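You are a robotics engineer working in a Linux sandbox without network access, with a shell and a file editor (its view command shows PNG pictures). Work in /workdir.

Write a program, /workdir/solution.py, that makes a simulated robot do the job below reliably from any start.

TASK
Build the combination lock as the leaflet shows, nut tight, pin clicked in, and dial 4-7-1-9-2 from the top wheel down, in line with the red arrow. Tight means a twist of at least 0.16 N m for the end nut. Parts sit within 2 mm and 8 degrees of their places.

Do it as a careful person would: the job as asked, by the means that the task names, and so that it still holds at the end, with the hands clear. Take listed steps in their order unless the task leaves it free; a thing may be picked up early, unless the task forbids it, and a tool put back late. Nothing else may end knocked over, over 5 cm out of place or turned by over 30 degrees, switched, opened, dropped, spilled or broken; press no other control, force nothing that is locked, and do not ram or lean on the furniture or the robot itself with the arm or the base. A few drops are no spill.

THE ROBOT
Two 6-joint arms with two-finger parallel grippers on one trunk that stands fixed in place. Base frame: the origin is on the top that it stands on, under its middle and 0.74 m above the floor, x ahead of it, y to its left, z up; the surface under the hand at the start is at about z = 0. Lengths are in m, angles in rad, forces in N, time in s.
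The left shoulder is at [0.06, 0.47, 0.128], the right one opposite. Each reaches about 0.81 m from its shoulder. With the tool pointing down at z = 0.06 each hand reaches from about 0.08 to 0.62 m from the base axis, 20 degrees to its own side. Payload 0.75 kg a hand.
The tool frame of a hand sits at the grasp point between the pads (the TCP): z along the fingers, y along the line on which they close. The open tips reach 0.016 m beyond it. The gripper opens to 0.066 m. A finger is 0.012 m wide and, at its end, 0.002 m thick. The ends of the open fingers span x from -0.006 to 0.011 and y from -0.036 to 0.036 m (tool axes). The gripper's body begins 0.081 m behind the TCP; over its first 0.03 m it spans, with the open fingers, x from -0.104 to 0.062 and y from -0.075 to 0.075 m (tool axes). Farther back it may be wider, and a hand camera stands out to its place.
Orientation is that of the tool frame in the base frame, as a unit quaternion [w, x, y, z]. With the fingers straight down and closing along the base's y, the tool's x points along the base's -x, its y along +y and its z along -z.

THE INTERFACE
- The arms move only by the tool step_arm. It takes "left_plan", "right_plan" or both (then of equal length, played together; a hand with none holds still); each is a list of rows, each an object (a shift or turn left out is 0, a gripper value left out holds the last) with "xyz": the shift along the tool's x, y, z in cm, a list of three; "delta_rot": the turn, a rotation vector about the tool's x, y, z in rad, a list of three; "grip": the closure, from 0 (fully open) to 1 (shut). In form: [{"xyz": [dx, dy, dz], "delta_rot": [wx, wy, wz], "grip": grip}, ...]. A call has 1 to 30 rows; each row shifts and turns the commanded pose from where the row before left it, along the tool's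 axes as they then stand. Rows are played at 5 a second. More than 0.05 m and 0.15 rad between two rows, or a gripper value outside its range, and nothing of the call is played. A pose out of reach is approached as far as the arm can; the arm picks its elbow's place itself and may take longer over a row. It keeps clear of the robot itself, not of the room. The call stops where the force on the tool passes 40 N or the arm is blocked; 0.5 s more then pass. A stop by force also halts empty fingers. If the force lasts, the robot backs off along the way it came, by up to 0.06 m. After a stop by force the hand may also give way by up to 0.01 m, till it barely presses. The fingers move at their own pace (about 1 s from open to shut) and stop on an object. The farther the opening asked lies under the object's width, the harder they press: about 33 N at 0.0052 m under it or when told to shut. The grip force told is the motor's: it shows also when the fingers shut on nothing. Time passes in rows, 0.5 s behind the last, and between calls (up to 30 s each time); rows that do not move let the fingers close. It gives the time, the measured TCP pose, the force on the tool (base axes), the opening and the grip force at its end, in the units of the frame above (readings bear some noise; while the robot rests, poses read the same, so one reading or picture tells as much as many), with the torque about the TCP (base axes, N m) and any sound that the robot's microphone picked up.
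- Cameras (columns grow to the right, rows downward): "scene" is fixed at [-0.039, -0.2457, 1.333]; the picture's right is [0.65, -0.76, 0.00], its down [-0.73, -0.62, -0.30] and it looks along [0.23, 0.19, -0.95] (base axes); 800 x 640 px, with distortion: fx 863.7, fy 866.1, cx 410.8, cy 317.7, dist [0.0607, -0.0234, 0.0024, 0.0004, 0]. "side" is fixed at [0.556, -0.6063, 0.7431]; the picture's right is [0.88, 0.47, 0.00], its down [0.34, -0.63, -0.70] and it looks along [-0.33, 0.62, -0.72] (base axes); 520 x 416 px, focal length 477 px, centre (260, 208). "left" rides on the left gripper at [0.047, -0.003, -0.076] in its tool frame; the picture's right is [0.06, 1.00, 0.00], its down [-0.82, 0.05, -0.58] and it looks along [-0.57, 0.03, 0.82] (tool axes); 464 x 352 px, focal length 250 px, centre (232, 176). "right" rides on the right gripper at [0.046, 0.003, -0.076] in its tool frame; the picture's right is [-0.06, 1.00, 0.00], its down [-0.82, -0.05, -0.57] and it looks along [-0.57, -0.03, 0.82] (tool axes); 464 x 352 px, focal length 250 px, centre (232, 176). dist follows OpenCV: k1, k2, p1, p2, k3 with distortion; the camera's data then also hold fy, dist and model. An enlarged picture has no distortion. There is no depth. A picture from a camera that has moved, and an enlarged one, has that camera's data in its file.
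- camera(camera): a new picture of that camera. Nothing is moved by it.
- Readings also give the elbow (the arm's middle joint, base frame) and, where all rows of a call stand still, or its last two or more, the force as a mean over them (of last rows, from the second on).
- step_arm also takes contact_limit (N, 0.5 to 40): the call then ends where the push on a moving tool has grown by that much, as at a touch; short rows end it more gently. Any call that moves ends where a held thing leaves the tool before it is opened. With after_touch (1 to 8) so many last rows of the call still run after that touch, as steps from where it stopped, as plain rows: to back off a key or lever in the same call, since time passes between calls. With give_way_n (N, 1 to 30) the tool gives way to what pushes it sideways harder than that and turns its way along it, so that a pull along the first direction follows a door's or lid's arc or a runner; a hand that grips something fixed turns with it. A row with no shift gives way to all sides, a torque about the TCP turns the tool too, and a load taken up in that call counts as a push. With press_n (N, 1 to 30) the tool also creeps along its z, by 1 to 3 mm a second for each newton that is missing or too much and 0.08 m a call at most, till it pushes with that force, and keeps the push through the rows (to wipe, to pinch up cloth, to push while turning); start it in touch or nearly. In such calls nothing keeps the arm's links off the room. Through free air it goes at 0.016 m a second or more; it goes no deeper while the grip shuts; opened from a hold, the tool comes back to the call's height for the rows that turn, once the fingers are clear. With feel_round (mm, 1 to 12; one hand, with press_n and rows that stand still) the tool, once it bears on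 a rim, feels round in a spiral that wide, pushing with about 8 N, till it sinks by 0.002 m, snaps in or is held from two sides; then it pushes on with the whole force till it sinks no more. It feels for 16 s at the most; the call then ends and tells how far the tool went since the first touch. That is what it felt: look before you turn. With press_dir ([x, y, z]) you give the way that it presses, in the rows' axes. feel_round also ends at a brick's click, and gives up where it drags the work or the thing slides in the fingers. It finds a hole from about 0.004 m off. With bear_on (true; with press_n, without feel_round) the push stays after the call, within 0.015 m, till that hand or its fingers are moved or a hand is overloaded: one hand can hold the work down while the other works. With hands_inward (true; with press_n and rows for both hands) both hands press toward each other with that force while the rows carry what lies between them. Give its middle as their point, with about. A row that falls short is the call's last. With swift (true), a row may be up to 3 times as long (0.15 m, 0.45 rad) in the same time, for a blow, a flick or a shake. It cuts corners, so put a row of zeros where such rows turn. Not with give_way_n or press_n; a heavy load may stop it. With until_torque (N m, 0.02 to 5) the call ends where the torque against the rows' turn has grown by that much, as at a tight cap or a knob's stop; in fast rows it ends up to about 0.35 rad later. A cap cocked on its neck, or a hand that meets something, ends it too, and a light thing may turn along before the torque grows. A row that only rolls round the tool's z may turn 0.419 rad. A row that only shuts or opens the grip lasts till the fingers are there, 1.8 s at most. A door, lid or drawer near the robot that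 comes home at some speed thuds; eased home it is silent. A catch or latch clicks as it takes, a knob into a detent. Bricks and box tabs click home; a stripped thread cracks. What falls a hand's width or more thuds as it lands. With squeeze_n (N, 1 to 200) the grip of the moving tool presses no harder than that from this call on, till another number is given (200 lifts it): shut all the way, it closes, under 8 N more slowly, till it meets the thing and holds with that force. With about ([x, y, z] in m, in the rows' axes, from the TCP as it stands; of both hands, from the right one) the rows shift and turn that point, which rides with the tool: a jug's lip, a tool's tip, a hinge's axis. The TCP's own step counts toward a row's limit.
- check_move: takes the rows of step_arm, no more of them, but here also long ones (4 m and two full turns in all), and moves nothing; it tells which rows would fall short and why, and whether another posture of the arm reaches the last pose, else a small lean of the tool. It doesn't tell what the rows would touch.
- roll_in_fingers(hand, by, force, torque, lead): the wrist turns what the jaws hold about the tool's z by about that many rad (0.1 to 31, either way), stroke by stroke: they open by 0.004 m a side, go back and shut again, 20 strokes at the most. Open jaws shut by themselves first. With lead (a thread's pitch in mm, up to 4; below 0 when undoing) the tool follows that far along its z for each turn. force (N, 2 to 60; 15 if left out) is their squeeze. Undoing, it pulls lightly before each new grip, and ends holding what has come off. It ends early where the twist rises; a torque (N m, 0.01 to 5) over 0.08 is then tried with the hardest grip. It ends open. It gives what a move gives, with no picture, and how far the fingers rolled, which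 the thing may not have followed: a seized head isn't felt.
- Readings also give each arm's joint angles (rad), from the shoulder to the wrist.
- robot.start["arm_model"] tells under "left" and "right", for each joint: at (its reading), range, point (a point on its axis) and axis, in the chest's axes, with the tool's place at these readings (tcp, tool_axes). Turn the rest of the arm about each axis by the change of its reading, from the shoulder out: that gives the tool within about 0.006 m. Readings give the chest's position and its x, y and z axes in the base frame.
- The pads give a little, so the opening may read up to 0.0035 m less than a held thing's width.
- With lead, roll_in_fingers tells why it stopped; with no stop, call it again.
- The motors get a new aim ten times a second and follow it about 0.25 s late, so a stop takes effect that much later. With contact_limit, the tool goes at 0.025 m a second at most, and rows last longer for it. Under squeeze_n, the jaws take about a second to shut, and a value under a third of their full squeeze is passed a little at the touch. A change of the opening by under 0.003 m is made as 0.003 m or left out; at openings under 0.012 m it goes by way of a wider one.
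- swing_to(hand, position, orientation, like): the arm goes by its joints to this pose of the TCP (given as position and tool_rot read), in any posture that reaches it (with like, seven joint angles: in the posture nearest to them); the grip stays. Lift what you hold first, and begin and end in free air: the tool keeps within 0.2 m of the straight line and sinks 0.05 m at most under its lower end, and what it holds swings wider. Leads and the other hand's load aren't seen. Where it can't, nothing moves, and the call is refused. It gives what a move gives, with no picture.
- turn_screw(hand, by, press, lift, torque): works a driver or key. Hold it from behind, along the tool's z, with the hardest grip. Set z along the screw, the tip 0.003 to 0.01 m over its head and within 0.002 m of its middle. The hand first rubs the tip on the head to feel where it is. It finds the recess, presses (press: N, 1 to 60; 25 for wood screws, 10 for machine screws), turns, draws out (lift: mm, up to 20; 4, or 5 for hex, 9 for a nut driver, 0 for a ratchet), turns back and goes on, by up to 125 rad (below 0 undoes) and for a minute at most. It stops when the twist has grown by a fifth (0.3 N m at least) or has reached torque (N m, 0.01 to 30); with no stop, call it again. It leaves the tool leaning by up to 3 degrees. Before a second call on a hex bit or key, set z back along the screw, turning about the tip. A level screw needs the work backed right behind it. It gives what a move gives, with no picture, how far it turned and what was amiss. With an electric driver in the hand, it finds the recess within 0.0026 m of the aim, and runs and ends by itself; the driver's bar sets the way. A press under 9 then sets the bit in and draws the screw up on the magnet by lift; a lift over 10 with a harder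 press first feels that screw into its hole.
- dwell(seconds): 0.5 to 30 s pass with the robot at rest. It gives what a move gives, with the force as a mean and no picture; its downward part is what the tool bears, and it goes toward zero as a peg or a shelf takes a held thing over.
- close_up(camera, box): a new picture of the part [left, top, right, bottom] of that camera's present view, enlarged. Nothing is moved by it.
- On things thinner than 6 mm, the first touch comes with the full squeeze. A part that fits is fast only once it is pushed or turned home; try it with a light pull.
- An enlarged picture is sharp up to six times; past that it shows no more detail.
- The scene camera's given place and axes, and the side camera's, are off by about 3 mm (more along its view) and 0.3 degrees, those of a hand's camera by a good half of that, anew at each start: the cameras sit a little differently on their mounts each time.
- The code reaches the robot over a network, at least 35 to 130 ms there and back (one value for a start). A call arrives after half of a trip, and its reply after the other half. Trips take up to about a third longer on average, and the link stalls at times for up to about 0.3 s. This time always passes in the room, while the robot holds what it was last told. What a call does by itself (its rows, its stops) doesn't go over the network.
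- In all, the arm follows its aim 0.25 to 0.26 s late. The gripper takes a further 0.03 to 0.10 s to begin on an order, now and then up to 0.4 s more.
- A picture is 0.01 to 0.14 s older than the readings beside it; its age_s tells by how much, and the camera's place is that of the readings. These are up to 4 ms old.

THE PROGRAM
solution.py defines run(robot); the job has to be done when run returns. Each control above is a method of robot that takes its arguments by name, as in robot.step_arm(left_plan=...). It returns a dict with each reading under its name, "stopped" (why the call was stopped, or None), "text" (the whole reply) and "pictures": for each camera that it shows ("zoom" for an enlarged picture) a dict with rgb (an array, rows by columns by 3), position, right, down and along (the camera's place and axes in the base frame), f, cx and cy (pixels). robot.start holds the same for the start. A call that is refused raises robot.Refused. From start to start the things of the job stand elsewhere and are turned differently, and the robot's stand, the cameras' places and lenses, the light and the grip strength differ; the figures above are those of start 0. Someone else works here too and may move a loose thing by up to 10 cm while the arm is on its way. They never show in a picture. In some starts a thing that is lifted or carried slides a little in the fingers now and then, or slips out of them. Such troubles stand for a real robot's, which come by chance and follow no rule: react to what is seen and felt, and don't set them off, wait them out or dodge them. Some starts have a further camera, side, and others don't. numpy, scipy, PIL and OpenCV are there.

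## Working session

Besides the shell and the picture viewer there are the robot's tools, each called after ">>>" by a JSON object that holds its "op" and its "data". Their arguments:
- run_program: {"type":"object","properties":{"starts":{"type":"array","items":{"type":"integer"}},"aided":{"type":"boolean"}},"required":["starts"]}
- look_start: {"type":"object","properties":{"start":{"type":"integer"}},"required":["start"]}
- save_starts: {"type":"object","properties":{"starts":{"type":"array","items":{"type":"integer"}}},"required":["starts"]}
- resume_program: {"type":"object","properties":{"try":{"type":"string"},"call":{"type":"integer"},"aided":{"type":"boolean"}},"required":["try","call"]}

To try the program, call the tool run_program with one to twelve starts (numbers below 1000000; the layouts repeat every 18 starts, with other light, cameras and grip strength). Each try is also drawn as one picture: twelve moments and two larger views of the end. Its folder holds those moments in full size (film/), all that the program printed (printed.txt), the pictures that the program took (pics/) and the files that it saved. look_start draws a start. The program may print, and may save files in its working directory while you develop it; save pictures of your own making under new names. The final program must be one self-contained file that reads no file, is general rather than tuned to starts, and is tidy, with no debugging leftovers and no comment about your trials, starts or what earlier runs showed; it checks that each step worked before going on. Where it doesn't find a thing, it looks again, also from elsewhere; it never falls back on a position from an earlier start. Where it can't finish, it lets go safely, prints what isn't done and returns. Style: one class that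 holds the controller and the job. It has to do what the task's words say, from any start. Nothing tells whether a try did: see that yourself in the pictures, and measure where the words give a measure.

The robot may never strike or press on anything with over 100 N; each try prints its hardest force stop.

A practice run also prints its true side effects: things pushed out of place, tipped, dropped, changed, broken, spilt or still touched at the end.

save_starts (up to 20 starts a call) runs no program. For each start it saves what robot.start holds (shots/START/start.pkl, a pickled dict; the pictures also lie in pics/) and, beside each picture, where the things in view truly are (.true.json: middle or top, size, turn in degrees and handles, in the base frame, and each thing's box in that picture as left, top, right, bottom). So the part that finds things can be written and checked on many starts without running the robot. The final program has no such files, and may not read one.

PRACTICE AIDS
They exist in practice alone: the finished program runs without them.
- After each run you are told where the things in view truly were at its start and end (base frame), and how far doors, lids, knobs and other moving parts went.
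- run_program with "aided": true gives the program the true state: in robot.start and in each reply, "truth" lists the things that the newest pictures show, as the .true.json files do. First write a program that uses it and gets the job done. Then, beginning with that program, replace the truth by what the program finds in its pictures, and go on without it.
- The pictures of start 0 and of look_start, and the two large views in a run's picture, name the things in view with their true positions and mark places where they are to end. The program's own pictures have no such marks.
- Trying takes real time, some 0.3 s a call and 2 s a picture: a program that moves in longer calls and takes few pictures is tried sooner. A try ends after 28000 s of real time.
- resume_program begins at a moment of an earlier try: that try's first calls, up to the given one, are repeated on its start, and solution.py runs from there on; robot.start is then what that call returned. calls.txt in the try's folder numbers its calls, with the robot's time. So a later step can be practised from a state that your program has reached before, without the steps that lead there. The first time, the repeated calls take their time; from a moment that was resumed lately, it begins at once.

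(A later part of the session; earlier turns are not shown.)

```bash
cd /workdir && cat src/10_vis.py src/20_things.py
```

```text
import itertools
from types import SimpleNamespace as Record

import cv2
import numpy as np
from scipy.spatial.transform import Rotation

MM = 1e-3
X_AXIS, Y_AXIS, Z_AXIS = np.eye(3)


# ---------------------------------------------------------------- poses (4 x 4 matrices)

def turn(vector):
    return cv2.Rodrigues(np.asarray(vector, float))[0]


def turn_vector(matrix):
    return Rotation.from_matrix(matrix).as_rotvec()


def pose(position=(0, 0, 0), axes=None):
    result = np.eye(4)
    result[:3, 3] = position
    if axes is not None:
        result[:3, :3] = axes
    return result


def upright(position, yaw=0.0):
    return pose(position, turn([0, 0, yaw]))


def invert(frame):
    return pose(-frame[:3, :3].T @ frame[:3, 3], frame[:3, :3].T)


def carry(frame, points):
    return np.asarray(points) @ frame[:3, :3].T + frame[:3, 3]


def nudge(frame, step):
    """Shifts a frame and turns it about its own origin, both along the parent's axes."""
    return pose(frame[:3, 3] + step[:3], turn(step[3:]) @ frame[:3, :3])


def offset(goal, frame):
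    """The nudge that takes frame to goal."""
    return np.r_[goal[:3, 3] - frame[:3, 3], turn_vector(goal[:3, :3] @ frame[:3, :3].T)]


def yaw_of(frame):
    return np.arctan2(frame[1, 0] - frame[0, 1], frame[0, 0] + frame[1, 1])


def wrap(angle, period=2 * np.pi):
    return (angle + period / 2) % period - period / 2


def unit(vectors):
    return vectors / (np.linalg.norm(vectors, axis=-1, keepdims=True) + 1e-12)


# ---------------------------------------------------------------- pictures

def make_view(picture):
    axes = np.array([picture["right"], picture["down"], picture["along"]], float).T
    rgb = np.asarray(picture["rgb"])
    return Record(rgb=rgb, frame=pose(picture["position"], Rotation.from_matrix(axes).as_matrix()),
                  focal=np.array([picture["f"], picture.get("fy", picture["f"])], float),
                  centre=np.array([picture["cx"], picture["cy"]], float) - 0.5,
                  dist=picture.get("dist"), size=np.array(rgb.shape[1::-1]),
                  tone=cv2.GaussianBlur(np.sqrt(rgb.astype(np.float32) + 4), (0, 0), 0.8),
                  free=np.ones(rgb.shape[:2], np.uint8))


def project(view, points):
    local = (np.asarray(points) - view.frame[:3, 3]) @ view.frame[:3, :3]
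    xy = local[..., :2] / np.maximum(local[..., 2:], 1e-3)
    if view.dist is not None:
        k1, k2, p1, p2, k3 = view.dist
        x, y = xy[..., 0], xy[..., 1]
        rr = np.minimum(x * x + y * y, 1.0)
        gain = 1 + rr * (k1 + rr * (k2 + rr * k3))
        xy = np.stack([x * gain + 2 * p1 * x * y + p2 * (rr + 2 * x * x),
                       y * gain + p1 * (rr + 2 * y * y) + 2 * p2 * x * y], -1)
    return xy * view.focal + view.centre


def sample(image, pixels):
    grid = np.asarray(pixels, np.float32)
    flat = grid.reshape(len(grid), -1, 2)
    values = cv2.remap(image, flat, None, cv2.INTER_LINEAR, borderMode=cv2.BORDER_REPLICATE)
    return values.reshape(grid.shape[:-1] + image.shape[2:])


def in_sight(view, pixels, margin=2):
    inside = np.all((pixels > margin) & (pixels < view.size - 1 - margin), axis=-1)
    cells = np.clip(np.round(pixels).astype(int), 0, view.size - 1)
    return inside & (view.free[cells[..., 1], cells[..., 0]] > 0)


# ---------------------------------------------------------------- edge models
# A shape has curves (rows of point and tangent) and solids that hide them; sizes are given in mm.

def circle(radius, z, count=48, start=0.0, end=2 * np.pi):
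    angle = start + (np.arange(count) + 0.5) * (end - start) / count
    c, s, zero = np.cos(angle), np.sin(angle), np.zeros(count)
    return np.c_[radius * c * MM, radius * s * MM, zero + z * MM, -s, c, zero]


def line(a, b, count=10):
    a, b = np.array(a, float), np.array(b, float)
    share = (np.arange(count)[:, None] + 0.5) / count
    return np.c_[(a + (b - a) * share) * MM, np.tile(unit(b - a), (count, 1))]


def rectangle(half_x, half_y, z, count=10):
    corners = [(half_x, half_y, z), (-half_x, half_y, z), (-half_x, -half_y, z), (half_x, -half_y, z)]
    return np.vstack([line(corners[i - 1], corners[i], count) for i in range(4)])


def double_d(radius, half_flat, z, count=14):
    """Outline of a round with flats that face +x and -x."""
    y, angle = np.sqrt(radius ** 2 - half_flat ** 2) - 0.7, np.arccos(half_flat / radius) + 0.1
    return np.vstack([line((half_flat, -y, z), (half_flat, y, z), count),
                      line((-half_flat, -y, z), (-half_flat, y, z), count),
                      circle(radius, z, count, angle, np.pi - angle),
                      circle(radius, z, count, -angle, angle - np.pi)])


def flanks(eye, radius, z0, z1, count=6):
    """The two outline edges of an upright cylinder seen from eye."""
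    bearing, distance = np.arctan2(eye[1], eye[0]), np.hypot(eye[0], eye[1]) / MM
    if distance < 1.3 * radius:
        return np.zeros((0, 6))
    half = np.arccos(radius / distance)
    spots = [(radius * np.cos(a), radius * np.sin(a)) for a in (bearing - half, bearing + half)]
    return np.vstack([line((*xy, z0), (*xy, z1), count) for xy in spots])


def tube(inner, outer, z0, z1):
    def holds(x, y, z):
        rr = x * x + y * y
        return (rr >= inner ** 2) & (rr < outer ** 2) & (z > z0) & (z < z1)
    return holds


def block(half_x, half_y, z0, z1):
    return lambda x, y, z: (abs(x) < half_x) & (abs(y) < half_y) & (z > z0) & (z < z1)


RAY_STEPS = np.r_[np.geomspace(0.5, 12, 14), np.arange(15, 125, 4)]


def unhidden(curves, solids, eye):
    rays = curves[:, None, :3] / MM + unit(eye - curves[:, :3])[:, None] * RAY_STEPS[:, None]
    hidden = np.zeros(len(curves), bool)
    for solid in solids:
        hidden |= solid(rays[..., 0], rays[..., 1], rays[..., 2]).any(1)
    return ~hidden


def outline(view, shape, frame):
    """A shape's visible edge points: where they lie on it, their pixels and their normals."""
    eye = carry(invert(frame), view.frame[:3, 3])
    curves, solids = shape(eye)
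    curves = curves[unhidden(curves, solids, eye)]
    pixels = project(view, carry(frame, curves[:, :3]))
    along = unit(project(view, carry(frame, curves[:, :3] + 1e-4 * curves[:, 3:])) - pixels)
    return curves[:, :3], pixels, along[:, ::-1] * [1, -1]


def find_edges(view, pixels, normals, width):
    """The nearest strong edge along each normal: its offset in pixels and its strength."""
    steps = np.arange(-width - 1, width + 1.01, 0.5)
    grid = (pixels[:, None, None] + normals[:, None, None] * steps[:, None, None]
            + (normals[:, ::-1] * [1, -1])[:, None, None] * np.array([-1.5, 0, 1.5])[:, None])
    profile = sample(view.tone, grid).mean(2)
    slope = np.linalg.norm(profile[:, 2:] - profile[:, :-2], axis=2)
    before, here, after = slope[:, :-2], slope[:, 1:-1], slope[:, 2:]
    peaks = np.where((here >= before) & (here > after), here, 0)
    best = np.argmax(np.sqrt(peaks) * np.exp(-0.5 * (steps[2:-2] / width) ** 2), 1)
    rows = np.arange(len(pixels))
    a, b, c = before[rows, best], here[rows, best], after[rows, best]
    shift = np.clip(0.5 * (a - c) / np.minimum(a - 2 * b + c, -1e-6), -0.5, 0.5)
    return steps[2:-2][best] + 0.5 * shift, peaks[rows, best]


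def pixel_jacobian(view, points, origin, normals):
    """Change of each edge's offset, in pixels, with a nudge about origin."""
    local = (points - view.frame[:3, 3]) @ view.frame[:3, :3]
    scaled = normals * view.focal / local[:, 2:]
    pull = np.c_[scaled, -np.sum(scaled * local[:, :2], 1) / local[:, 2]] @ view.frame[:3, :3].T
    return np.c_[pull, np.cross(points - origin, pull)]


def fit_shape(views, shape, start, spread, prior=None, widths=(7, 5, 4, 3, 2.5, 2, 2)):
    """Fits a shape's pose to the edges in views; spread is the prior's deviation or covariance."""
    prior = start if prior is None else prior
    spread = np.asarray(spread, float)
    stiffness = np.diag(spread ** -2) if spread.ndim == 1 else np.linalg.inv(spread)
    frame = start
    for width in widths:
        rows, misses, weights = [np.zeros((0, 6))], [[]], [[]]
        for view in views:
            points, pixels, normals = outline(view, shape, frame)
            seen = in_sight(view, pixels)
            if seen.any():
                miss, strength = find_edges(view, pixels[seen], normals[seen], width)
                rows.append(pixel_jacobian(view, carry(frame, points[seen]), frame[:3, 3], normals[seen]))
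                misses.append(miss)
                weights.append(np.clip((strength - 0.1) / 0.3, 0, 1))
        rows, misses, weights = np.vstack(rows), np.concatenate(misses), np.concatenate(weights)
        step, pull = np.zeros(6), offset(prior, frame)
        for _ in range(4):
            trust = weights / (1 + ((misses - rows @ step) / (0.3 * width)) ** 2) ** 2
            information = rows.T @ (rows * trust[:, None]) + stiffness
            step = np.linalg.solve(information, rows.T @ (trust * misses) + stiffness @ pull)
        frame = nudge(frame, step)
    agree = weights * (abs(misses - rows @ step) < 1.2)
    return Record(frame=frame, covariance=np.linalg.inv(information), count=len(misses),
                  support=agree.sum() / max(len(misses), 20))


def edge_field(view, shrink):
    """Edge strength across each of twelve directions, in a picture made smaller by shrink."""
    small = cv2.resize(view.tone, None, fx=1 / shrink, fy=1 / shrink, interpolation=cv2.INTER_AREA)
    free = cv2.resize(view.free, small.shape[1::-1], interpolation=cv2.INTER_NEAREST)
    gx, gy = (cv2.Sobel(small, cv2.CV_32F, *order, scale=1 / 8) for order in ((1, 0), (0, 1)))
    xx, xy, yy = (gx * gx).sum(2), (gx * gy).sum(2), (gy * gy).sum(2)
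    strength = np.sqrt(xx + yy)
    direction = np.arctan2(2 * xy, xx - yy)
    level = strength ** 2 / (strength ** 2 + 0.25 ** 2) * free
    return [cv2.GaussianBlur(level * (np.exp(5 * (np.cos(direction - np.pi * k / 6) - 1)) - 0.18),
                             (0, 0), 0.8).astype(np.float32) for k in range(12)]


def search_shape(view, shape, frames, reach, shrink=2):
    """Slides each candidate pose across the picture by up to reach (m); returns the best and its score."""
    field = edge_field(view, shrink)
    depth = carry(invert(view.frame), frames[0][:3, 3])[2]
    span = int(np.clip(reach / depth * view.focal[0] / shrink, 2, 120))
    padded = [np.pad(layer, 2 * span + 1) for layer in field]
    best_score, best = -1.0, frames[0]
    for frame in frames:
        _, pixels, normals = outline(view, shape, frame)
        cells = np.round((pixels + 0.5) / shrink - 0.5).astype(int) + span + 1
        layers = np.round(np.arctan2(normals[:, 1], normals[:, 0]) / (np.pi / 12)).astype(int) % 12
        usable = np.all((cells >= 0) & (cells < np.array(padded[0].shape[::-1]) - 2 * span), 1)
        total = np.zeros((2 * span + 1,) * 2, np.float32)
        for (x, y), layer in zip(cells[usable], layers[usable]):
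            total += padded[layer][y:y + 2 * span + 1, x:x + 2 * span + 1]
        y, x = np.unravel_index(total.argmax(), total.shape)
        score = total[y, x] / max(len(cells), 1)
        if score > best_score:
            local = carry(invert(view.frame), frame[:3, 3])
            shift = np.r_[(np.array([x, y]) - span) * shrink / view.focal * local[2], 0]
            swing = view.frame[:3, :3] @ np.cross(unit(local), unit(local + shift))
            best_score, best = score, nudge(frame, np.r_[view.frame[:3, :3] @ shift, swing])
    return best, best_score


# ---------------------------------------------------------------- the things (sizes in mm)

FIRST_SEAT, STACK_PITCH, PIN_REST = 42.0, 11.0, 6.0
FLATS_TOP, THREAD_TOP, SPINDLE_TOP, THREAD_PITCH = 100.0, 111.0, 115.0, 1.5
STACK = ["hub", "wheel"] * 5 + ["collar", "nut", "pin"]
SEATS = [FIRST_SEAT + STACK_PITCH * (k // 2) + 2 * (k % 2) for k in range(11)] + [105.0, 67.5]
KEYED = {"hub": np.pi, "wheel": 2 * np.pi}  # parts whose turn matters, and after what turn they are alike again
ARROW = [(-20.4, -5.2, 26.1), (-20.4, 0, 40.6), (-20.4, 5.2, 26.1)]


def ring_shape(outer, top, foot, bore, bore_top):
    curves = np.vstack([circle(outer, top), circle(foot, 0.4),
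                        circle(bore, bore_top, 36), circle(bore, 0.4, 36)])
    return lambda eye: (curves, [tube(bore + 0.2, outer - 0.2, 0.3, top - 0.3)])


def hub_shape(eye):
    def body(x, y, z):
        solid = tube(0, 10.6, 0.6, 10.6)(x, y, z) | tube(0, 14.6, 0.6, 1.3)(x, y, z)
        return solid & ((abs(x) > 6.6) | (x * x + y * y > 8.6 ** 2))
    return np.vstack([circle(15, 1.4 if eye[2] > 0 else 0.2), circle(10.8, 3.0, 20), circle(10.8, 10.8, 40),
                      double_d(8.28, 6.29, 10.9, 12), double_d(8.28, 6.29, 0.55, 12)]), [body]


def pin_shape(eye):
    curves = [circle(6, 75, 24), circle(9, 69.5, 32), circle(9, 48.3, 32),
              flanks(eye, 9, 49, 69, 10), flanks(eye, 3.3, 4, 46, 14)]
    return np.vstack(curves), [tube(0, 8.7, 48.3, 69.5), tube(0, 6, 69, 74.8)]


def threaded(shape, height):
    """A ring's shape where the spindle, with the ring at height on it, hides some of it."""
    spindle = [tube(0, 5.9, -height, SPINDLE_TOP - height), tube(0, 8, -height, 98 - height)]
    return lambda eye: (shape(eye)[0], shape(eye)[1] + spindle)


def plate_outline(eye, half_x=34, half_y=52, top=10.6, rounding=3.2):
    """The outline of a plate with rounded edges."""
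    edges = []
    for normal, half, along, length in ((X_AXIS, half_x, Y_AXIS, half_y), (Y_AXIS, half_y, X_AXIS, half_x)):
        for out in (normal, -normal):
            near = eye @ out / MM > half
            core = out * (half - rounding) + Z_AXIS * (rounding - 1.2 if near else top - rounding)
            ray = eye / MM - core
            rim = core + rounding * unit(out * ray[2] - Z_AXIS * (ray @ out))
            edges.append(line(rim - along * (length - 4), rim + along * (length - 4), 16))
    return np.vstack(edges)


def lock_shape(count):
    """The lock on its plate with the first count parts on it; the arrow faces -x."""
    wheels_top = FIRST_SEAT + STACK_PITCH * min(count // 2, 5) + 8 * (count > 10)
    stack_top = max(wheels_top, FIRST_SEAT + STACK_PITCH * min((count + 1) // 2, 5))

    def shape(eye):
        curves = [plate_outline(eye), rectangle(22.4, 22.4, 22.6), flanks(eye, 17, 26, wheels_top, 8)]
        curves += [line(ARROW[k - 1], ARROW[k], 6) for k in range(3)]
        solids = [block(22.1, 22.1, 0, 22.5), tube(0, 16.5, 0, wheels_top - 0.5), tube(0, 10.5, 0, stack_top),
                  lambda x, y, z: tube(0, 7.7, 0, 97.6)(x, y, z) & (abs(x) < 5.8), tube(0, 5.5, 0, 112.6)]
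        if count == 0:
            curves += [circle(16.75, 42, 32), double_d(8, 6.08, 42, 6)]
        if count < 9:
            curves += [flanks(eye, 8, stack_top + 4, 95, 12), double_d(8, 6.08, 97.75, 6)]
        if count < 12:
            curves += [flanks(eye, 5.82, 106, 112, 4), circle(5.83, 112.8, 24), circle(3.6, 113.8, 24)]
        else:
            solids += [tube(0, 14.5, 0, 114.5), tube(0, 8.7, 0, 142 if count > 12 else 0)]
        return np.vstack(curves), solids
    return shape


# width: where the fingers take it; tips: height of the fingertips over its underside;
# opening: for the grasp; leans: of the hand that mounts it
RING_LEANS = (0.0, -0.17, -0.35)
PARTS = {
    "hub": Record(shape=hub_shape, radius=15, height=11, width=21.6, tips=2.6, opening=28, leans=RING_LEANS),
    "wheel": Record(shape=ring_shape(17, 7.7, 17.08, 11.25, 7.35), radius=17, height=8.5, width=34, tips=1.2,
                    opening=46, leans=RING_LEANS),
    "collar": Record(shape=ring_shape(17, 7.65, 17, 8.26, 7.33), radius=17, height=8, width=34, tips=1.2,
                     opening=46, leans=RING_LEANS),
    "nut": Record(shape=ring_shape(14.5, 10, 14.8, 5.97, 10), radius=15, height=10, width=30, tips=2.0,
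                  opening=42, leans=(0.0,)),
    "pin": Record(shape=pin_shape, radius=9, height=75, width=18, tips=56, opening=34,
                  leans=RING_LEANS + (-0.55, -0.75))}


def make_part(kind, frame, surveyed=True, stray=False):
    """A surveyed part has been seen from afar only; a stray one has fallen and lies in any attitude."""
    return Record(kind=kind, frame=frame, surveyed=surveyed, stray=stray)


def waist(kind, frame):
    """The middle of a part where it is widest."""
    return carry(frame, [0, 0, {"hub": 1, "pin": 60}.get(kind, PARTS[kind].height / 2) * MM])


def underside(kind, frame):
    return frame[2, 3] + (min(frame[2, 2], 0) * PARTS[kind].height - np.hypot(*frame[:2, 2]) * PARTS[kind].radius) * MM


def opening_for(part):
    return 2 * PARTS[part.kind].radius + 12 if part.stray else PARTS[part.kind].opening


# ---------------------------------------------------------------- the hand (tool axes, mm)

FULL_OPENING, TIP, PAD_X = 66.0, 15.5, 2.0
FINGERTIPS = pose([0, 0, TIP * MM])
DOWN = np.diag([-1.0, 1.0, -1.0])
FINGER_SECTIONS = [(-5, 9, 2, 16), (-8, 12, 6, 6), (-14, 15, 12, -14), (-22, 21, 20, -41), (-31, 31, 28, -60)]
HAND_BOXES = [(-35, 32, -76, 76, -102, -78), (32, 63, -12, 12, -102, -74), (-113, -35, -26, 26, -141, -100),
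              (-35, 35, -35, 35, -230, -102)]
HAND_CORNERS = MM * np.array([(63, 0, -74), (-113, 0, -100)])  # these meet the table first as it leans
STRAY_LEANS, UTMOST_LEAN = np.linspace(-0.9, 0.78, 9), -1.3


def fingers_shape(gap):
    curves = []
    for side in (1, -1):
        def at(x, out, z):
            return x, side * (gap / 2 + out), z
        curves += [line(at(7.2, 0, 15.4), at(-2.8, 0, 15.4), 8), line(at(-3.8, 0, 15.4), at(-14.7, 3.4, -25.6), 16),
                   line(at(8.2, 0.5, 15.4), at(15.4, 11.9, -15.6), 16)]
    return lambda eye: (np.vstack(curves), [])


def finger_corners(gap, side):
    return MM * np.array([(x, side * (gap / 2 + y), z) for x0, x1, thickness, z in FINGER_SECTIONS
                          for x in (x0, x1) for y in (0, thickness)])


def hand_boxes(gap):
    """The hand as boxes: rows of middle and half size (m)."""
    boxes, ends = list(HAND_BOXES), [section[3] for section in FINGER_SECTIONS[:-1]] + [-78]
    for (x0, x1, thickness, _), near, far in zip(FINGER_SECTIONS[1:], ends, ends[1:]):
        boxes += [(x0, x1, gap / 2, gap / 2 + thickness, far, near),
                  (x0, x1, -gap / 2 - thickness, -gap / 2, far, near)]
    bounds = MM * np.array(boxes, float).reshape(-1, 3, 2)
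    return bounds.mean(2), (bounds[..., 1] - bounds[..., 0]) / 2


def clearance(tool, boxes, balls):
    """Least distance between the hand's boxes and balls (rows of middle and radius)."""
    local = carry(invert(tool), balls[:, :3])
    beyond = np.maximum(abs(local[:, None] - boxes[0]) - boxes[1], 0)
    return np.min(np.linalg.norm(beyond, axis=2) - balls[:, 3:])


def hide(view, points, margin=4):
    """Marks the picture within the hull of points as not to be used."""
    hull = cv2.convexHull(np.clip(project(view, points), -2e4, 2e4).astype(np.int32))
    cv2.fillConvexPoly(view.free, hull, 0)
    cv2.polylines(view.free, [hull], True, 0, 2 * margin)


def tool_pose(point, yaw, lean, pad_x=PAD_X):
    """The tool with the middle between its fingertips at point; it leans about its y axis."""
    axes = turn([0, 0, yaw]) @ DOWN @ turn([0, lean, 0])
    return pose(point - axes @ np.array([pad_x, 0, TIP]) * MM, axes)


def righting(hold, lying):
    """The lean that brings a part held so most nearly upright, or else level, and the tilt that it leaves.

    The hand leans farther than it can at the table only for a part that would otherwise topple back."""
    needed = np.arctan2(hold[0, 2], -hold[2, 2])
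    needed -= lying * np.sign(needed) * np.pi / 2
    lean = np.clip(needed, np.clip(needed + 0.8, UTMOST_LEAN, STRAY_LEANS[0]), STRAY_LEANS[-1])
    return lean, needed - lean


def laid(held, spot, yaw):
    """A held part's pose at spot, as near the table as the hand can bring it."""
    tool = tool_pose(spot, yaw, righting(held.frame, held.kind == "pin")[0])
    frame = tool @ held.frame
    middle = carry(frame, [0, 0, PARTS[held.kind].height / 2 * MM])
    room = min(underside(held.kind, frame), carry(tool, HAND_CORNERS)[:, 2].min() - 6 * MM)
    return nudge(frame, np.r_[spot[:2] - middle[:2], -room, 0, 0, 0])


# ---------------------------------------------------------------- the arm
# Its errors: six joint offsets, three sags, a shift of its base, and a nudge of its camera.

ERROR_SPREAD = np.array([0.04] * 6 + [0.02] * 3 + [0.009, 0.009, 0.004] + [0.002] * 3 + [0.004] * 3)


def make_chain(model, chest):
    used = [k for k, (low, high) in enumerate(model["range"]) if high > low]
    points = np.array(model["point"])[used] + chest
    tool = pose(np.array(model["tcp"]) + chest, Rotation.from_matrix(np.array(model["tool_axes"]).T).as_matrix())
    return Record(used=used, home=np.array(model["at"])[used], limits=np.array(model["range"])[used],
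                  points=points, axes=unit(np.array(model["axis"])[used]), tool=tool, shoulder=points[1],
                  wrist=carry(invert(tool), points[4]),
                  reach=np.linalg.norm(points[2] - points[1]) + np.linalg.norm(points[4] - points[2]))


def forward(chain, joints, errors=None):
    """The tool's pose and its Jacobian; with errors, where the tool truly is at these readings."""
    axes, shift = np.eye(3), np.zeros(3)
    if errors is not None:
        levers = forward(chain, joints)[1][2] * [0, 1, 1, 0, 1, 0]
        joints = joints + errors[:6] + levers * np.r_[0, errors[6:8], 0, errors[8], 0]
        shift = errors[9:12]
    points, directions = np.zeros((6, 3)), np.zeros((6, 3))
    for k in range(6):
        points[k], directions[k] = axes @ chain.points[k] + shift, axes @ chain.axes[k]
        axes = axes @ turn(chain.axes[k] * (joints[k] - chain.home[k]))
        shift = points[k] - axes @ chain.points[k]
    frame = pose(shift, axes) @ chain.tool
    return frame, np.vstack([np.cross(directions, frame[:3, 3] - points).T, directions.T])


def inverse(chain, goal, joints, errors=None):
    """Joint readings near the given ones that put the tool at goal, or None."""
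    joints = np.array(joints, float)
    for _ in range(40):
        frame, jacobian = forward(chain, joints, errors)
        miss = offset(goal, frame)
        if abs(miss).max() < 1e-5:
            return joints
        step = np.linalg.solve(jacobian.T @ jacobian + 1e-6 * np.eye(6), jacobian.T @ miss)
        joints += step * min(1, 0.4 / abs(step).max())
    return None


def bearing(chain, point):
    return np.arctan2(point[1] - chain.shoulder[1], point[0] - chain.shoulder[0])


def stretch(chain, tool):
    """How much of its full length the arm needs for this pose."""
    return np.linalg.norm(carry(tool, chain.wrist) - chain.shoulder) / chain.reach


def posture(chain, goal, errors=None):
    """The joints for goal with the elbow up and the wrist unflipped, or None."""
    swing = wrap(bearing(chain, carry(goal, chain.wrist)) - bearing(chain, chain.points[4]))
    seed = np.r_[chain.home[0] + swing * chain.axes[0, 2], 0, 1.3, 0, 1.7, 0]
    local = invert(forward(chain, seed)[0]) @ goal
    seed[5] += yaw_of(local) * np.sign(chain.axes[5] @ chain.tool[:3, 2])
    joints = inverse(chain, goal, seed, errors)
    if joints is None:
        return None
    joints[5] = wrap(joints[5])
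    inside = np.all(joints > chain.limits[:, 0] + 0.12) and np.all(joints < chain.limits[:, 1] - 0.12)
    return joints if inside and abs(joints[3]) < 1.3 else None


def plan_rows(start, frames):
    rows = []
    for before, frame in zip([start] + frames, frames):
        local = invert(before) @ frame
        rows.append({"xyz": (100 * local[:3, 3]).tolist(), "delta_rot": turn_vector(local[:3, :3]).tolist()})
    return rows


def straight(start, step, pace):
    """Poses from start along a nudge, at most pace (m) apart."""
    count = int(max(1, np.ceil(np.linalg.norm(step[:3]) / pace), np.ceil(np.linalg.norm(step[3:]) / 0.12)))
    return [nudge(start, step * (k + 1) / count) for k in range(count)]


def lift(frame, height):
    return nudge(frame, np.r_[0, 0, height, 0, 0, 0])
```

```bash
cd /workdir && cat src/30_survey.py src/35_digits.py
```

```text
# ---------------------------------------------------------------- finding things on the table

TABLE = np.array([[-0.16, -0.62], [0.72, 0.62]])
FLAT_FIT = np.array([0.01, 0.01, 0.5 * MM, 0.01, 0.01, 0.2])
STRAY_FIT = np.array([0.01, 0.01, 0.01, 0.2, 0.2, 0.2])
SEATED = 3.0
LEAFLET_DISC = np.array([30, -135, 42]) * MM


def leaflet_shape(eye):
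    """The leaflet on its easel, from the middle of its foot."""
    corners = [(0, -210, 1), (0, 210, 1), (193, 210, 265), (193, -210, 265)]
    return np.vstack([line(corners[k - 1], corners[k], 30 if k else 15) for k in range(4)]), []


def stand_shape(eye):
    """The pin's stand; of its sides, the edges that face away are hidden."""
    posts = [line((x, y, 2), (x, y, 32), 4) for x in (-28, 28) for y in (-30, 30)]
    return np.vstack([rectangle(28, 30, 33.5), rectangle(28, 30, 0.5)] + posts), [block(27.7, 29.7, 0, 33.2)]


def crop(view, point, extent):
    """The part of a view within extent of a point."""
    half = extent / np.linalg.norm(point - view.frame[:3, 3]) * view.focal[0]
    low = np.clip(project(view, point) - half, 0, view.size - 16).astype(int)
    high = np.clip(project(view, point) + half, low + 16, view.size).astype(int)
    cut = (slice(low[1], high[1]), slice(low[0], high[0]))
    return Record(**{**vars(view), "rgb": view.rgb[cut], "tone": view.tone[cut], "free": view.free[cut],
                     "centre": view.centre - low, "size": high - low})


def from_above(view, height, cell):
    """The view laid on a level plane: its points, their colours, and which of them are seen."""
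    rays = np.c_[(view.size * [[0, 0], [1, 0], [0, 1], [1, 1]] - view.centre) / view.focal, np.ones(4)]
    rays = rays @ view.frame[:3, :3].T
    corners = view.frame[:2, 3] + rays[:, :2] * (height - view.frame[2, 3]) / np.minimum(rays[:, 2:], -0.05)
    low = np.clip(corners.min(0), TABLE[0], TABLE[1] - 0.02)
    high = np.clip(corners.max(0), low + 0.02, TABLE[1])
    grid = np.stack(np.meshgrid(np.arange(low[0], high[0], cell), np.arange(low[1], high[1], cell), height), -1)[:, :, 0]
    pixels = project(view, grid)
    return Record(grid=grid, tone=sample(view.tone, pixels), free=in_sight(view, pixels).astype(np.uint8))


def table_colour(view):
    plan = from_above(view, 0.0, 0.01)
    middle = (plan.free > 0) & (abs(plan.grid[..., 0] - 0.22) < 0.2) & (abs(plan.grid[..., 1]) < 0.38)
    return np.median(plan.tone[middle] if middle.sum() > 50 else view.tone.reshape(-1, 3), 0)


def tint(view, tone):
    """Red, green and blue as shares of the table's."""
    return np.moveaxis((tone / view.table) ** 2, -1, 0)


def tint_at(view, frame, curves):
    return tint(view, np.median(sample(view.tone, project(view, carry(frame, curves[:, :3]))[None]), (0, 1)))


def is_red(red, green, blue):
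    return (red > 1.8 * green) & (red > 0.25)


def is_green(red, green, blue):
    return (green > 1.18 * red) & (blue < 1.35 * green) & (green > 0.3)


def has_colour(kind, red, green, blue):
    grey = (blue > 0.85 * red) & (blue < 2 * red)
    return {"hub": grey & (green > 0.58), "wheel": grey & (green < 0.7), "nut": grey & (green > 0.3),
            "collar": blue > 2.1 * red, "pin": red > 1.4 * green}[kind]


def roundness(plan):
    """How much each cell, of one millimetre, looks like the middle of a ring."""
    field, angles = edge_field(plan, 1), np.arange(24) * np.pi / 12
    return np.max([np.mean([np.roll(field[k % 12], (-round(radius * np.sin(a)), -round(radius * np.cos(a))), (0, 1))
                            for k, a in enumerate(angles)], 0) for radius in (17, 15, 11)], 0)


def likely_spots(views, height, size, least, colour=None):
    """Places with a patch of that colour and size (mm), or else a ring, each with the view that shows it best."""
    found, spots = [], []
    for view in views:
        plan = from_above(view, height, MM)
        if colour is None:
            score = roundness(plan)
        else:
            score = cv2.GaussianBlur((colour(*tint(view, plan.tone)) * plan.free).astype(np.float32), (0, 0), size / 3)
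        peaks = (score > least) & (score == cv2.dilate(score, np.ones((size, size))))
        found += list(zip(score[peaks], plan.grid[peaks]))
    for _, spot in sorted(found, key=lambda item: -item[0]):
        if all(np.linalg.norm(spot - other) > size / 2 * MM for other in spots):
            spots.append(spot)
    return [(min(views, key=lambda view: abs(project(view, spot) / view.size - 0.5).max()), spot) for spot in spots]


def fit_flat(view, shape, foot, yaws, extent, reach):
    """Fits a thing that stands level near foot."""
    near = crop(view, foot + [0, 0, extent / 4], extent)
    start, _ = search_shape(near, shape, [upright(foot, yaw) for yaw in yaws], reach, 1)
    ray = start[:3, 3] - view.frame[:3, 3]
    start = upright(view.frame[:3, 3] + ray * (foot[2] - view.frame[2, 3]) / ray[2], yaw_of(start))
    fit = fit_shape([near], shape, start, FLAT_FIT, widths=(4, 3, 2, 2))
    fit.frame = upright(np.r_[fit.frame[:2, 3], foot[2]], yaw_of(fit.frame))
    return fit


def best_fit(fits, least):
    return max((fit for fit in fits if fit.support > least), key=lambda fit: fit.support, default=Record(frame=None)).frame


def find_lock(views):
    fits = [fit_flat(view, lock_shape(0), spot * [1, 1, 0], np.linspace(-1.5, 1.5, 31), 0.14, 0.055)
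            for view, spot in likely_spots(views, 0.01, 80, 0.08, is_green)[:3]]
    return best_fit(fits, 0.5)


def find_leaflet(whole, views):
    fits = [fit_shape([whole], leaflet_shape, upright(spot, yaw) @ pose(-LEAFLET_DISC), FLAT_FIT, widths=(8, 6, 4, 3, 2))
            for _, spot in likely_spots(views, LEAFLET_DISC[2], 20, 0.3, is_red)[:3] for yaw in np.linspace(-0.5, 0.5, 17)]
    frame = best_fit(fits, 0.42)
    return None if frame is None else upright(np.r_[frame[:2, 3], 0], yaw_of(frame))


def find_stand(views):
    """The stand, found by the pin's head over it."""
    fits = [fit_flat(view, stand_shape, spot * [1, 1, 0], np.arange(24) * np.pi / 24, 0.07, 0.012)
            for view, spot in likely_spots(views, 0.07, 20, 0.15, is_red)[:4]]
    return best_fit(fits, 0.5)


def find_rings(views, wanted, clear):
    """The rings on the table, as many of each kind as wanted lists, at places that are clear."""
    found = []
    for view, spot in likely_spots(views, 8 * MM, 25, 0.2):
        foot = spot * [1, 1, 0]
        around = tint_at(view, pose(foot), circle(27, 0))
        if not clear(foot) or not 0.45 < around[1] < 1.8 or abs(np.log(around[2] / around[0])) > 0.17:
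            continue
        fits = []
        for kind, radius in (("hub", 12.8), ("wheel", 14), ("collar", 12.5), ("nut", 10)):
            yaws = np.arange(12) * np.pi / 12 if kind == "hub" else [0]
            fit = fit_flat(view, PARTS[kind].shape, foot, yaws, 0.04, 0.009)
            if has_colour(kind, *tint_at(view, fit.frame, circle(radius, 1.5 if kind == "hub" else 8))):
                fits.append(Record(support=fit.support, **vars(make_part(kind, fit.frame))))
        found += sorted(fits, key=lambda fit: fit.support)[-1:]
    parts = []
    for part in sorted(found, key=lambda part: -part.support):
        if (part.support > 0.6 and sum(other.kind == part.kind for other in parts) < wanted.count(part.kind)
                and all(np.linalg.norm(part.frame[:3, 3] - other.frame[:3, 3]) > 0.022 for other in parts)):
            parts.append(part)
    return parts


def fit_stray(view, kind, spot, reach):
    """Fits of a part in any attitude that has its waist near spot."""
    part, near, starts = PARTS[kind], crop(view, spot, reach + (PARTS[kind].height + 20) * MM), []
    ray = spot - view.frame[:3, 3]
    shrink = max(1, round(1.3 * MM * view.focal[0] / np.linalg.norm(ray)))
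    spots = [spot + share * ray for share in (-0.06, 0, 0.06) if np.linalg.norm(share * ray) < reach]

    def shape(eye):
        curves, solids = part.shape(eye)
        return np.vstack([curves, flanks(eye, part.width / 2, 1.5, part.height - 1, 12 * (kind != "pin"))]), solids
    tilts = {"pin": [90], "hub": range(10, 180, 20)}.get(kind, range(10, 91, 20))
    for heading, tilt in itertools.product(range(0, 360, 5 if kind == "pin" else 20), tilts):
        angles = [(heading, tilt, spin) for spin in range(0, 180, 45 if kind == "hub" else 180)]
        frames = [pose(middle - waist(kind, pose(axes=axes)), axes)
                  for middle in spots for axes in Rotation.from_euler("ZYZ", angles, degrees=True).as_matrix()]
        starts.append(search_shape(near, shape, frames, reach, shrink))
    fits = [fit_shape([near], shape, start, STRAY_FIT, widths=np.linspace(3 * shrink, 2, 10))
            for start, score in sorted(starts, key=lambda start: -start[1])[:15] if score > 0.05]
    return [fit for fit in fits if fit.count > 60]


def find_stray(views, earlier, kind, clear):
    """A fallen part's pose, sought at clear places where the table has changed since the earlier views; or None."""
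    changes = []
    for view, before in zip(views, earlier):
        gain = np.median(view.tone / before.tone, (0, 1)).astype(np.float32)
        changes.append(Record(**{**vars(view), "tone": view.tone - gain * before.tone, "table": 1, "view": view}))
    spots = likely_spots(changes, 0.012, 25, 0.35, lambda *squares: sum(squares) > 1.5)
    return best_fit([fit for change, spot in spots[:30] if clear(spot)
                     for fit in fit_stray(change.view, kind, spot, 0.015)], 0.5)


def find_mounted(view, lock, count):
    """The height (mm) at which the next part sits or hangs on the spindle, or None."""
    kind, seat, fits = STACK[count], SEATS[count], []
    around = project(view, carry(lock, circle(72, 0)[:, :3]))
    seen = in_sight(view, around)
    view.table = np.median(sample(view.tone, around[None])[0][seen | ~seen.any()], 0)
    face = {"hub": circle(13.3, 1.5), "wheel": circle(14, 8), "collar": circle(13, 8), "nut": circle(11, 10),
            "pin": circle(3, 75)}[kind]
    for height in np.arange(seat, SPINDLE_TOP + 1, 4):
        shape = PARTS[kind].shape if kind == "pin" else threaded(PARTS[kind].shape, height)
        play = 0.7 * MM if height == seat else 2 * MM
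        fit = fit_shape([view], shape, lock @ upright([0, 0, height * MM]), [play, play, 2 * MM, 0.02, 0.02, 0.3],
                        widths=(5, 4, 3, 2, 2))
        shown = unhidden(face, shape(Z_AXIS)[1], carry(invert(fit.frame), view.frame[:3, 3]))
        colours = tint(view, sample(view.tone, project(view, carry(fit.frame, face[:, :3]))[None])[0])
        fit.frame = invert(lock) @ fit.frame
        fit.support *= np.sum(has_colour(kind, *colours) & shown) > 0.7 * shown.sum()
        fit.support += 0.1 * (abs(fit.frame[2, 3] / MM - seat) < SEATED)
        fits.append(fit)
    frame = best_fit(fits, 0.6)
    return None if frame is None else frame[2, 3] / MM


# ---------------------------------------------------------------- reading the wheels
# A wheel's x axis points at its 0.

CODE = (2, 9, 1, 7, 4)  # from the lowest wheel up
DIGIT_ANGLE, DIGIT_ROW = 36, 0.25
DIALLED = np.radians(180 - DIGIT_ANGLE * np.array(CODE))
# A wheel runs freely on its hub round every twelfth of a turn and binds in between,
# so it is put on within the free stretch that its digit lies in.
FREE_RUNNING = DIALLED - wrap(DIALLED, np.pi / 6)
MOUNTED = DIALLED + np.radians([8, 4, 6, 12, -6])
STACK_PLAY = np.array([1 * MM, 1 * MM, 0.5 * MM, 0.015, 0.015, 0.008])


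def stack_shape(eye):
    """The finished stack with its arrow; it has some play in its socket."""
    curves = [flanks(eye, 17, 44, 104, 24), circle(16.8, 104.7, 40), circle(17, 97.2, 40), circle(14.5, 115, 40),
              flanks(eye, 9, 117, 136, 8)] + [line(ARROW[k - 1], ARROW[k], 6) for k in range(3)]
    return np.vstack(curves), [tube(0, 16.5, 0, 104.4), tube(0, 14.2, 0, 114.7), tube(0, 8.7, 0, 137)]


def digit_band():
    """A wheel's face unrolled counterclockwise from the middle of its 0, a degree to a column."""
    band = np.zeros((34, 360), np.float32)
    for digit in range(10):
        glyph = cv2.putText(np.zeros((160, 160), np.uint8), str(digit), (20, 135), cv2.FONT_HERSHEY_SIMPLEX, 5, 255, 23)
        x, y, width, height = cv2.boundingRect(glyph)
        glyph = cv2.resize(glyph[y:y + height, x:x + width], (15, 26), interpolation=cv2.INTER_AREA) / 255
        if digit == 1:
            glyph = np.pad(cv2.resize(glyph, (9, 26)), ((0, 0), (1, 5)))
            glyph[-4:, 1:] = 1
        band[4:30, np.arange(-7, 8) + DIGIT_ANGLE * digit] = glyph
    return band


def wheel_scores(view, frame):
    """How well the face of a wheel at frame fits each turn, in degrees, about that frame's axis."""
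    eye, slack = carry(invert(frame), view.frame[:3, 3]) / MM, 12
    degrees = int(np.degrees(np.arctan2(eye[1], eye[0]))) + np.arange(-60, 61)
    heights = 4.25 - (np.arange(34 + 2 * slack) - 16.5 - slack) * DIGIT_ROW
    out = np.c_[np.cos(np.radians(degrees)), np.sin(np.radians(degrees)), np.zeros(len(degrees))]
    pixels = project(view, carry(frame, (17 * out + heights[:, None, None] * Z_AXIS) * MM))
    facing = np.sum(unit(eye[:2] - 17 * out[:, :2]) * out[:, :2], 1)
    weight = (in_sight(view, pixels) * np.clip(2 * facing - 0.4, 0, 1)).astype(np.float32)

    def detail(strip):
        return cv2.GaussianBlur(strip, (0, 0), 1.0) - cv2.GaussianBlur(strip, (0, 0), 9, sigmaY=0.5)
    seen, band = detail(sample(view.tone, pixels).mean(2)), detail(np.tile(digit_band(), 3))[3:-3, 360:840]
    scores = []
    for shift in range(2 * slack + 1):
        part, share = (layer[shift + 3:shift + 31] for layer in (seen, weight))
        power = cv2.matchTemplate(band * band, share, cv2.TM_CCORR) * np.sum(share * part * part)
        match = cv2.matchTemplate(band, share * part, cv2.TM_CCORR) / np.sqrt(np.maximum(power, 1e-3))
        scores.append(match[0] * min(share.mean() / 0.15, 1))
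    return np.max(scores, 0)[(degrees[0] - np.arange(360)) % 360]


def best_turn(scores):
    """The turn that the scores of some views speak for, or None where they leave doubt."""
    total = np.sum(scores, 0)
    best = np.argmax(total)
    rival = total[abs(wrap(np.arange(360) - best, 360)) > 18].max()
    return wrap(np.radians(best)) if total[best] - rival > 0.1 and total[best] > 0.55 * len(scores) else None


def side_up(view, frame, margin):
    """A wheel's frame, turned over if its digits fit better so by margin."""
    over = frame @ pose([0, 0, PARTS["wheel"].height * MM], DOWN)
    return over if wheel_scores(view, over).max() > wheel_scores(view, frame).max() + margin else frame


def turned_to_digits(view, frame, known):
    """A wheel's frame, turned as its digits show; a turn that is known already counts for something."""
    degrees = wrap(np.arange(360), 360)
    scores = wheel_scores(view, frame) + 0.06 * known * (abs(degrees) < 15)
    return frame @ upright([0, 0, 0], np.radians(degrees[scores.argmax()]) * (scores.max() > 0.6))
```

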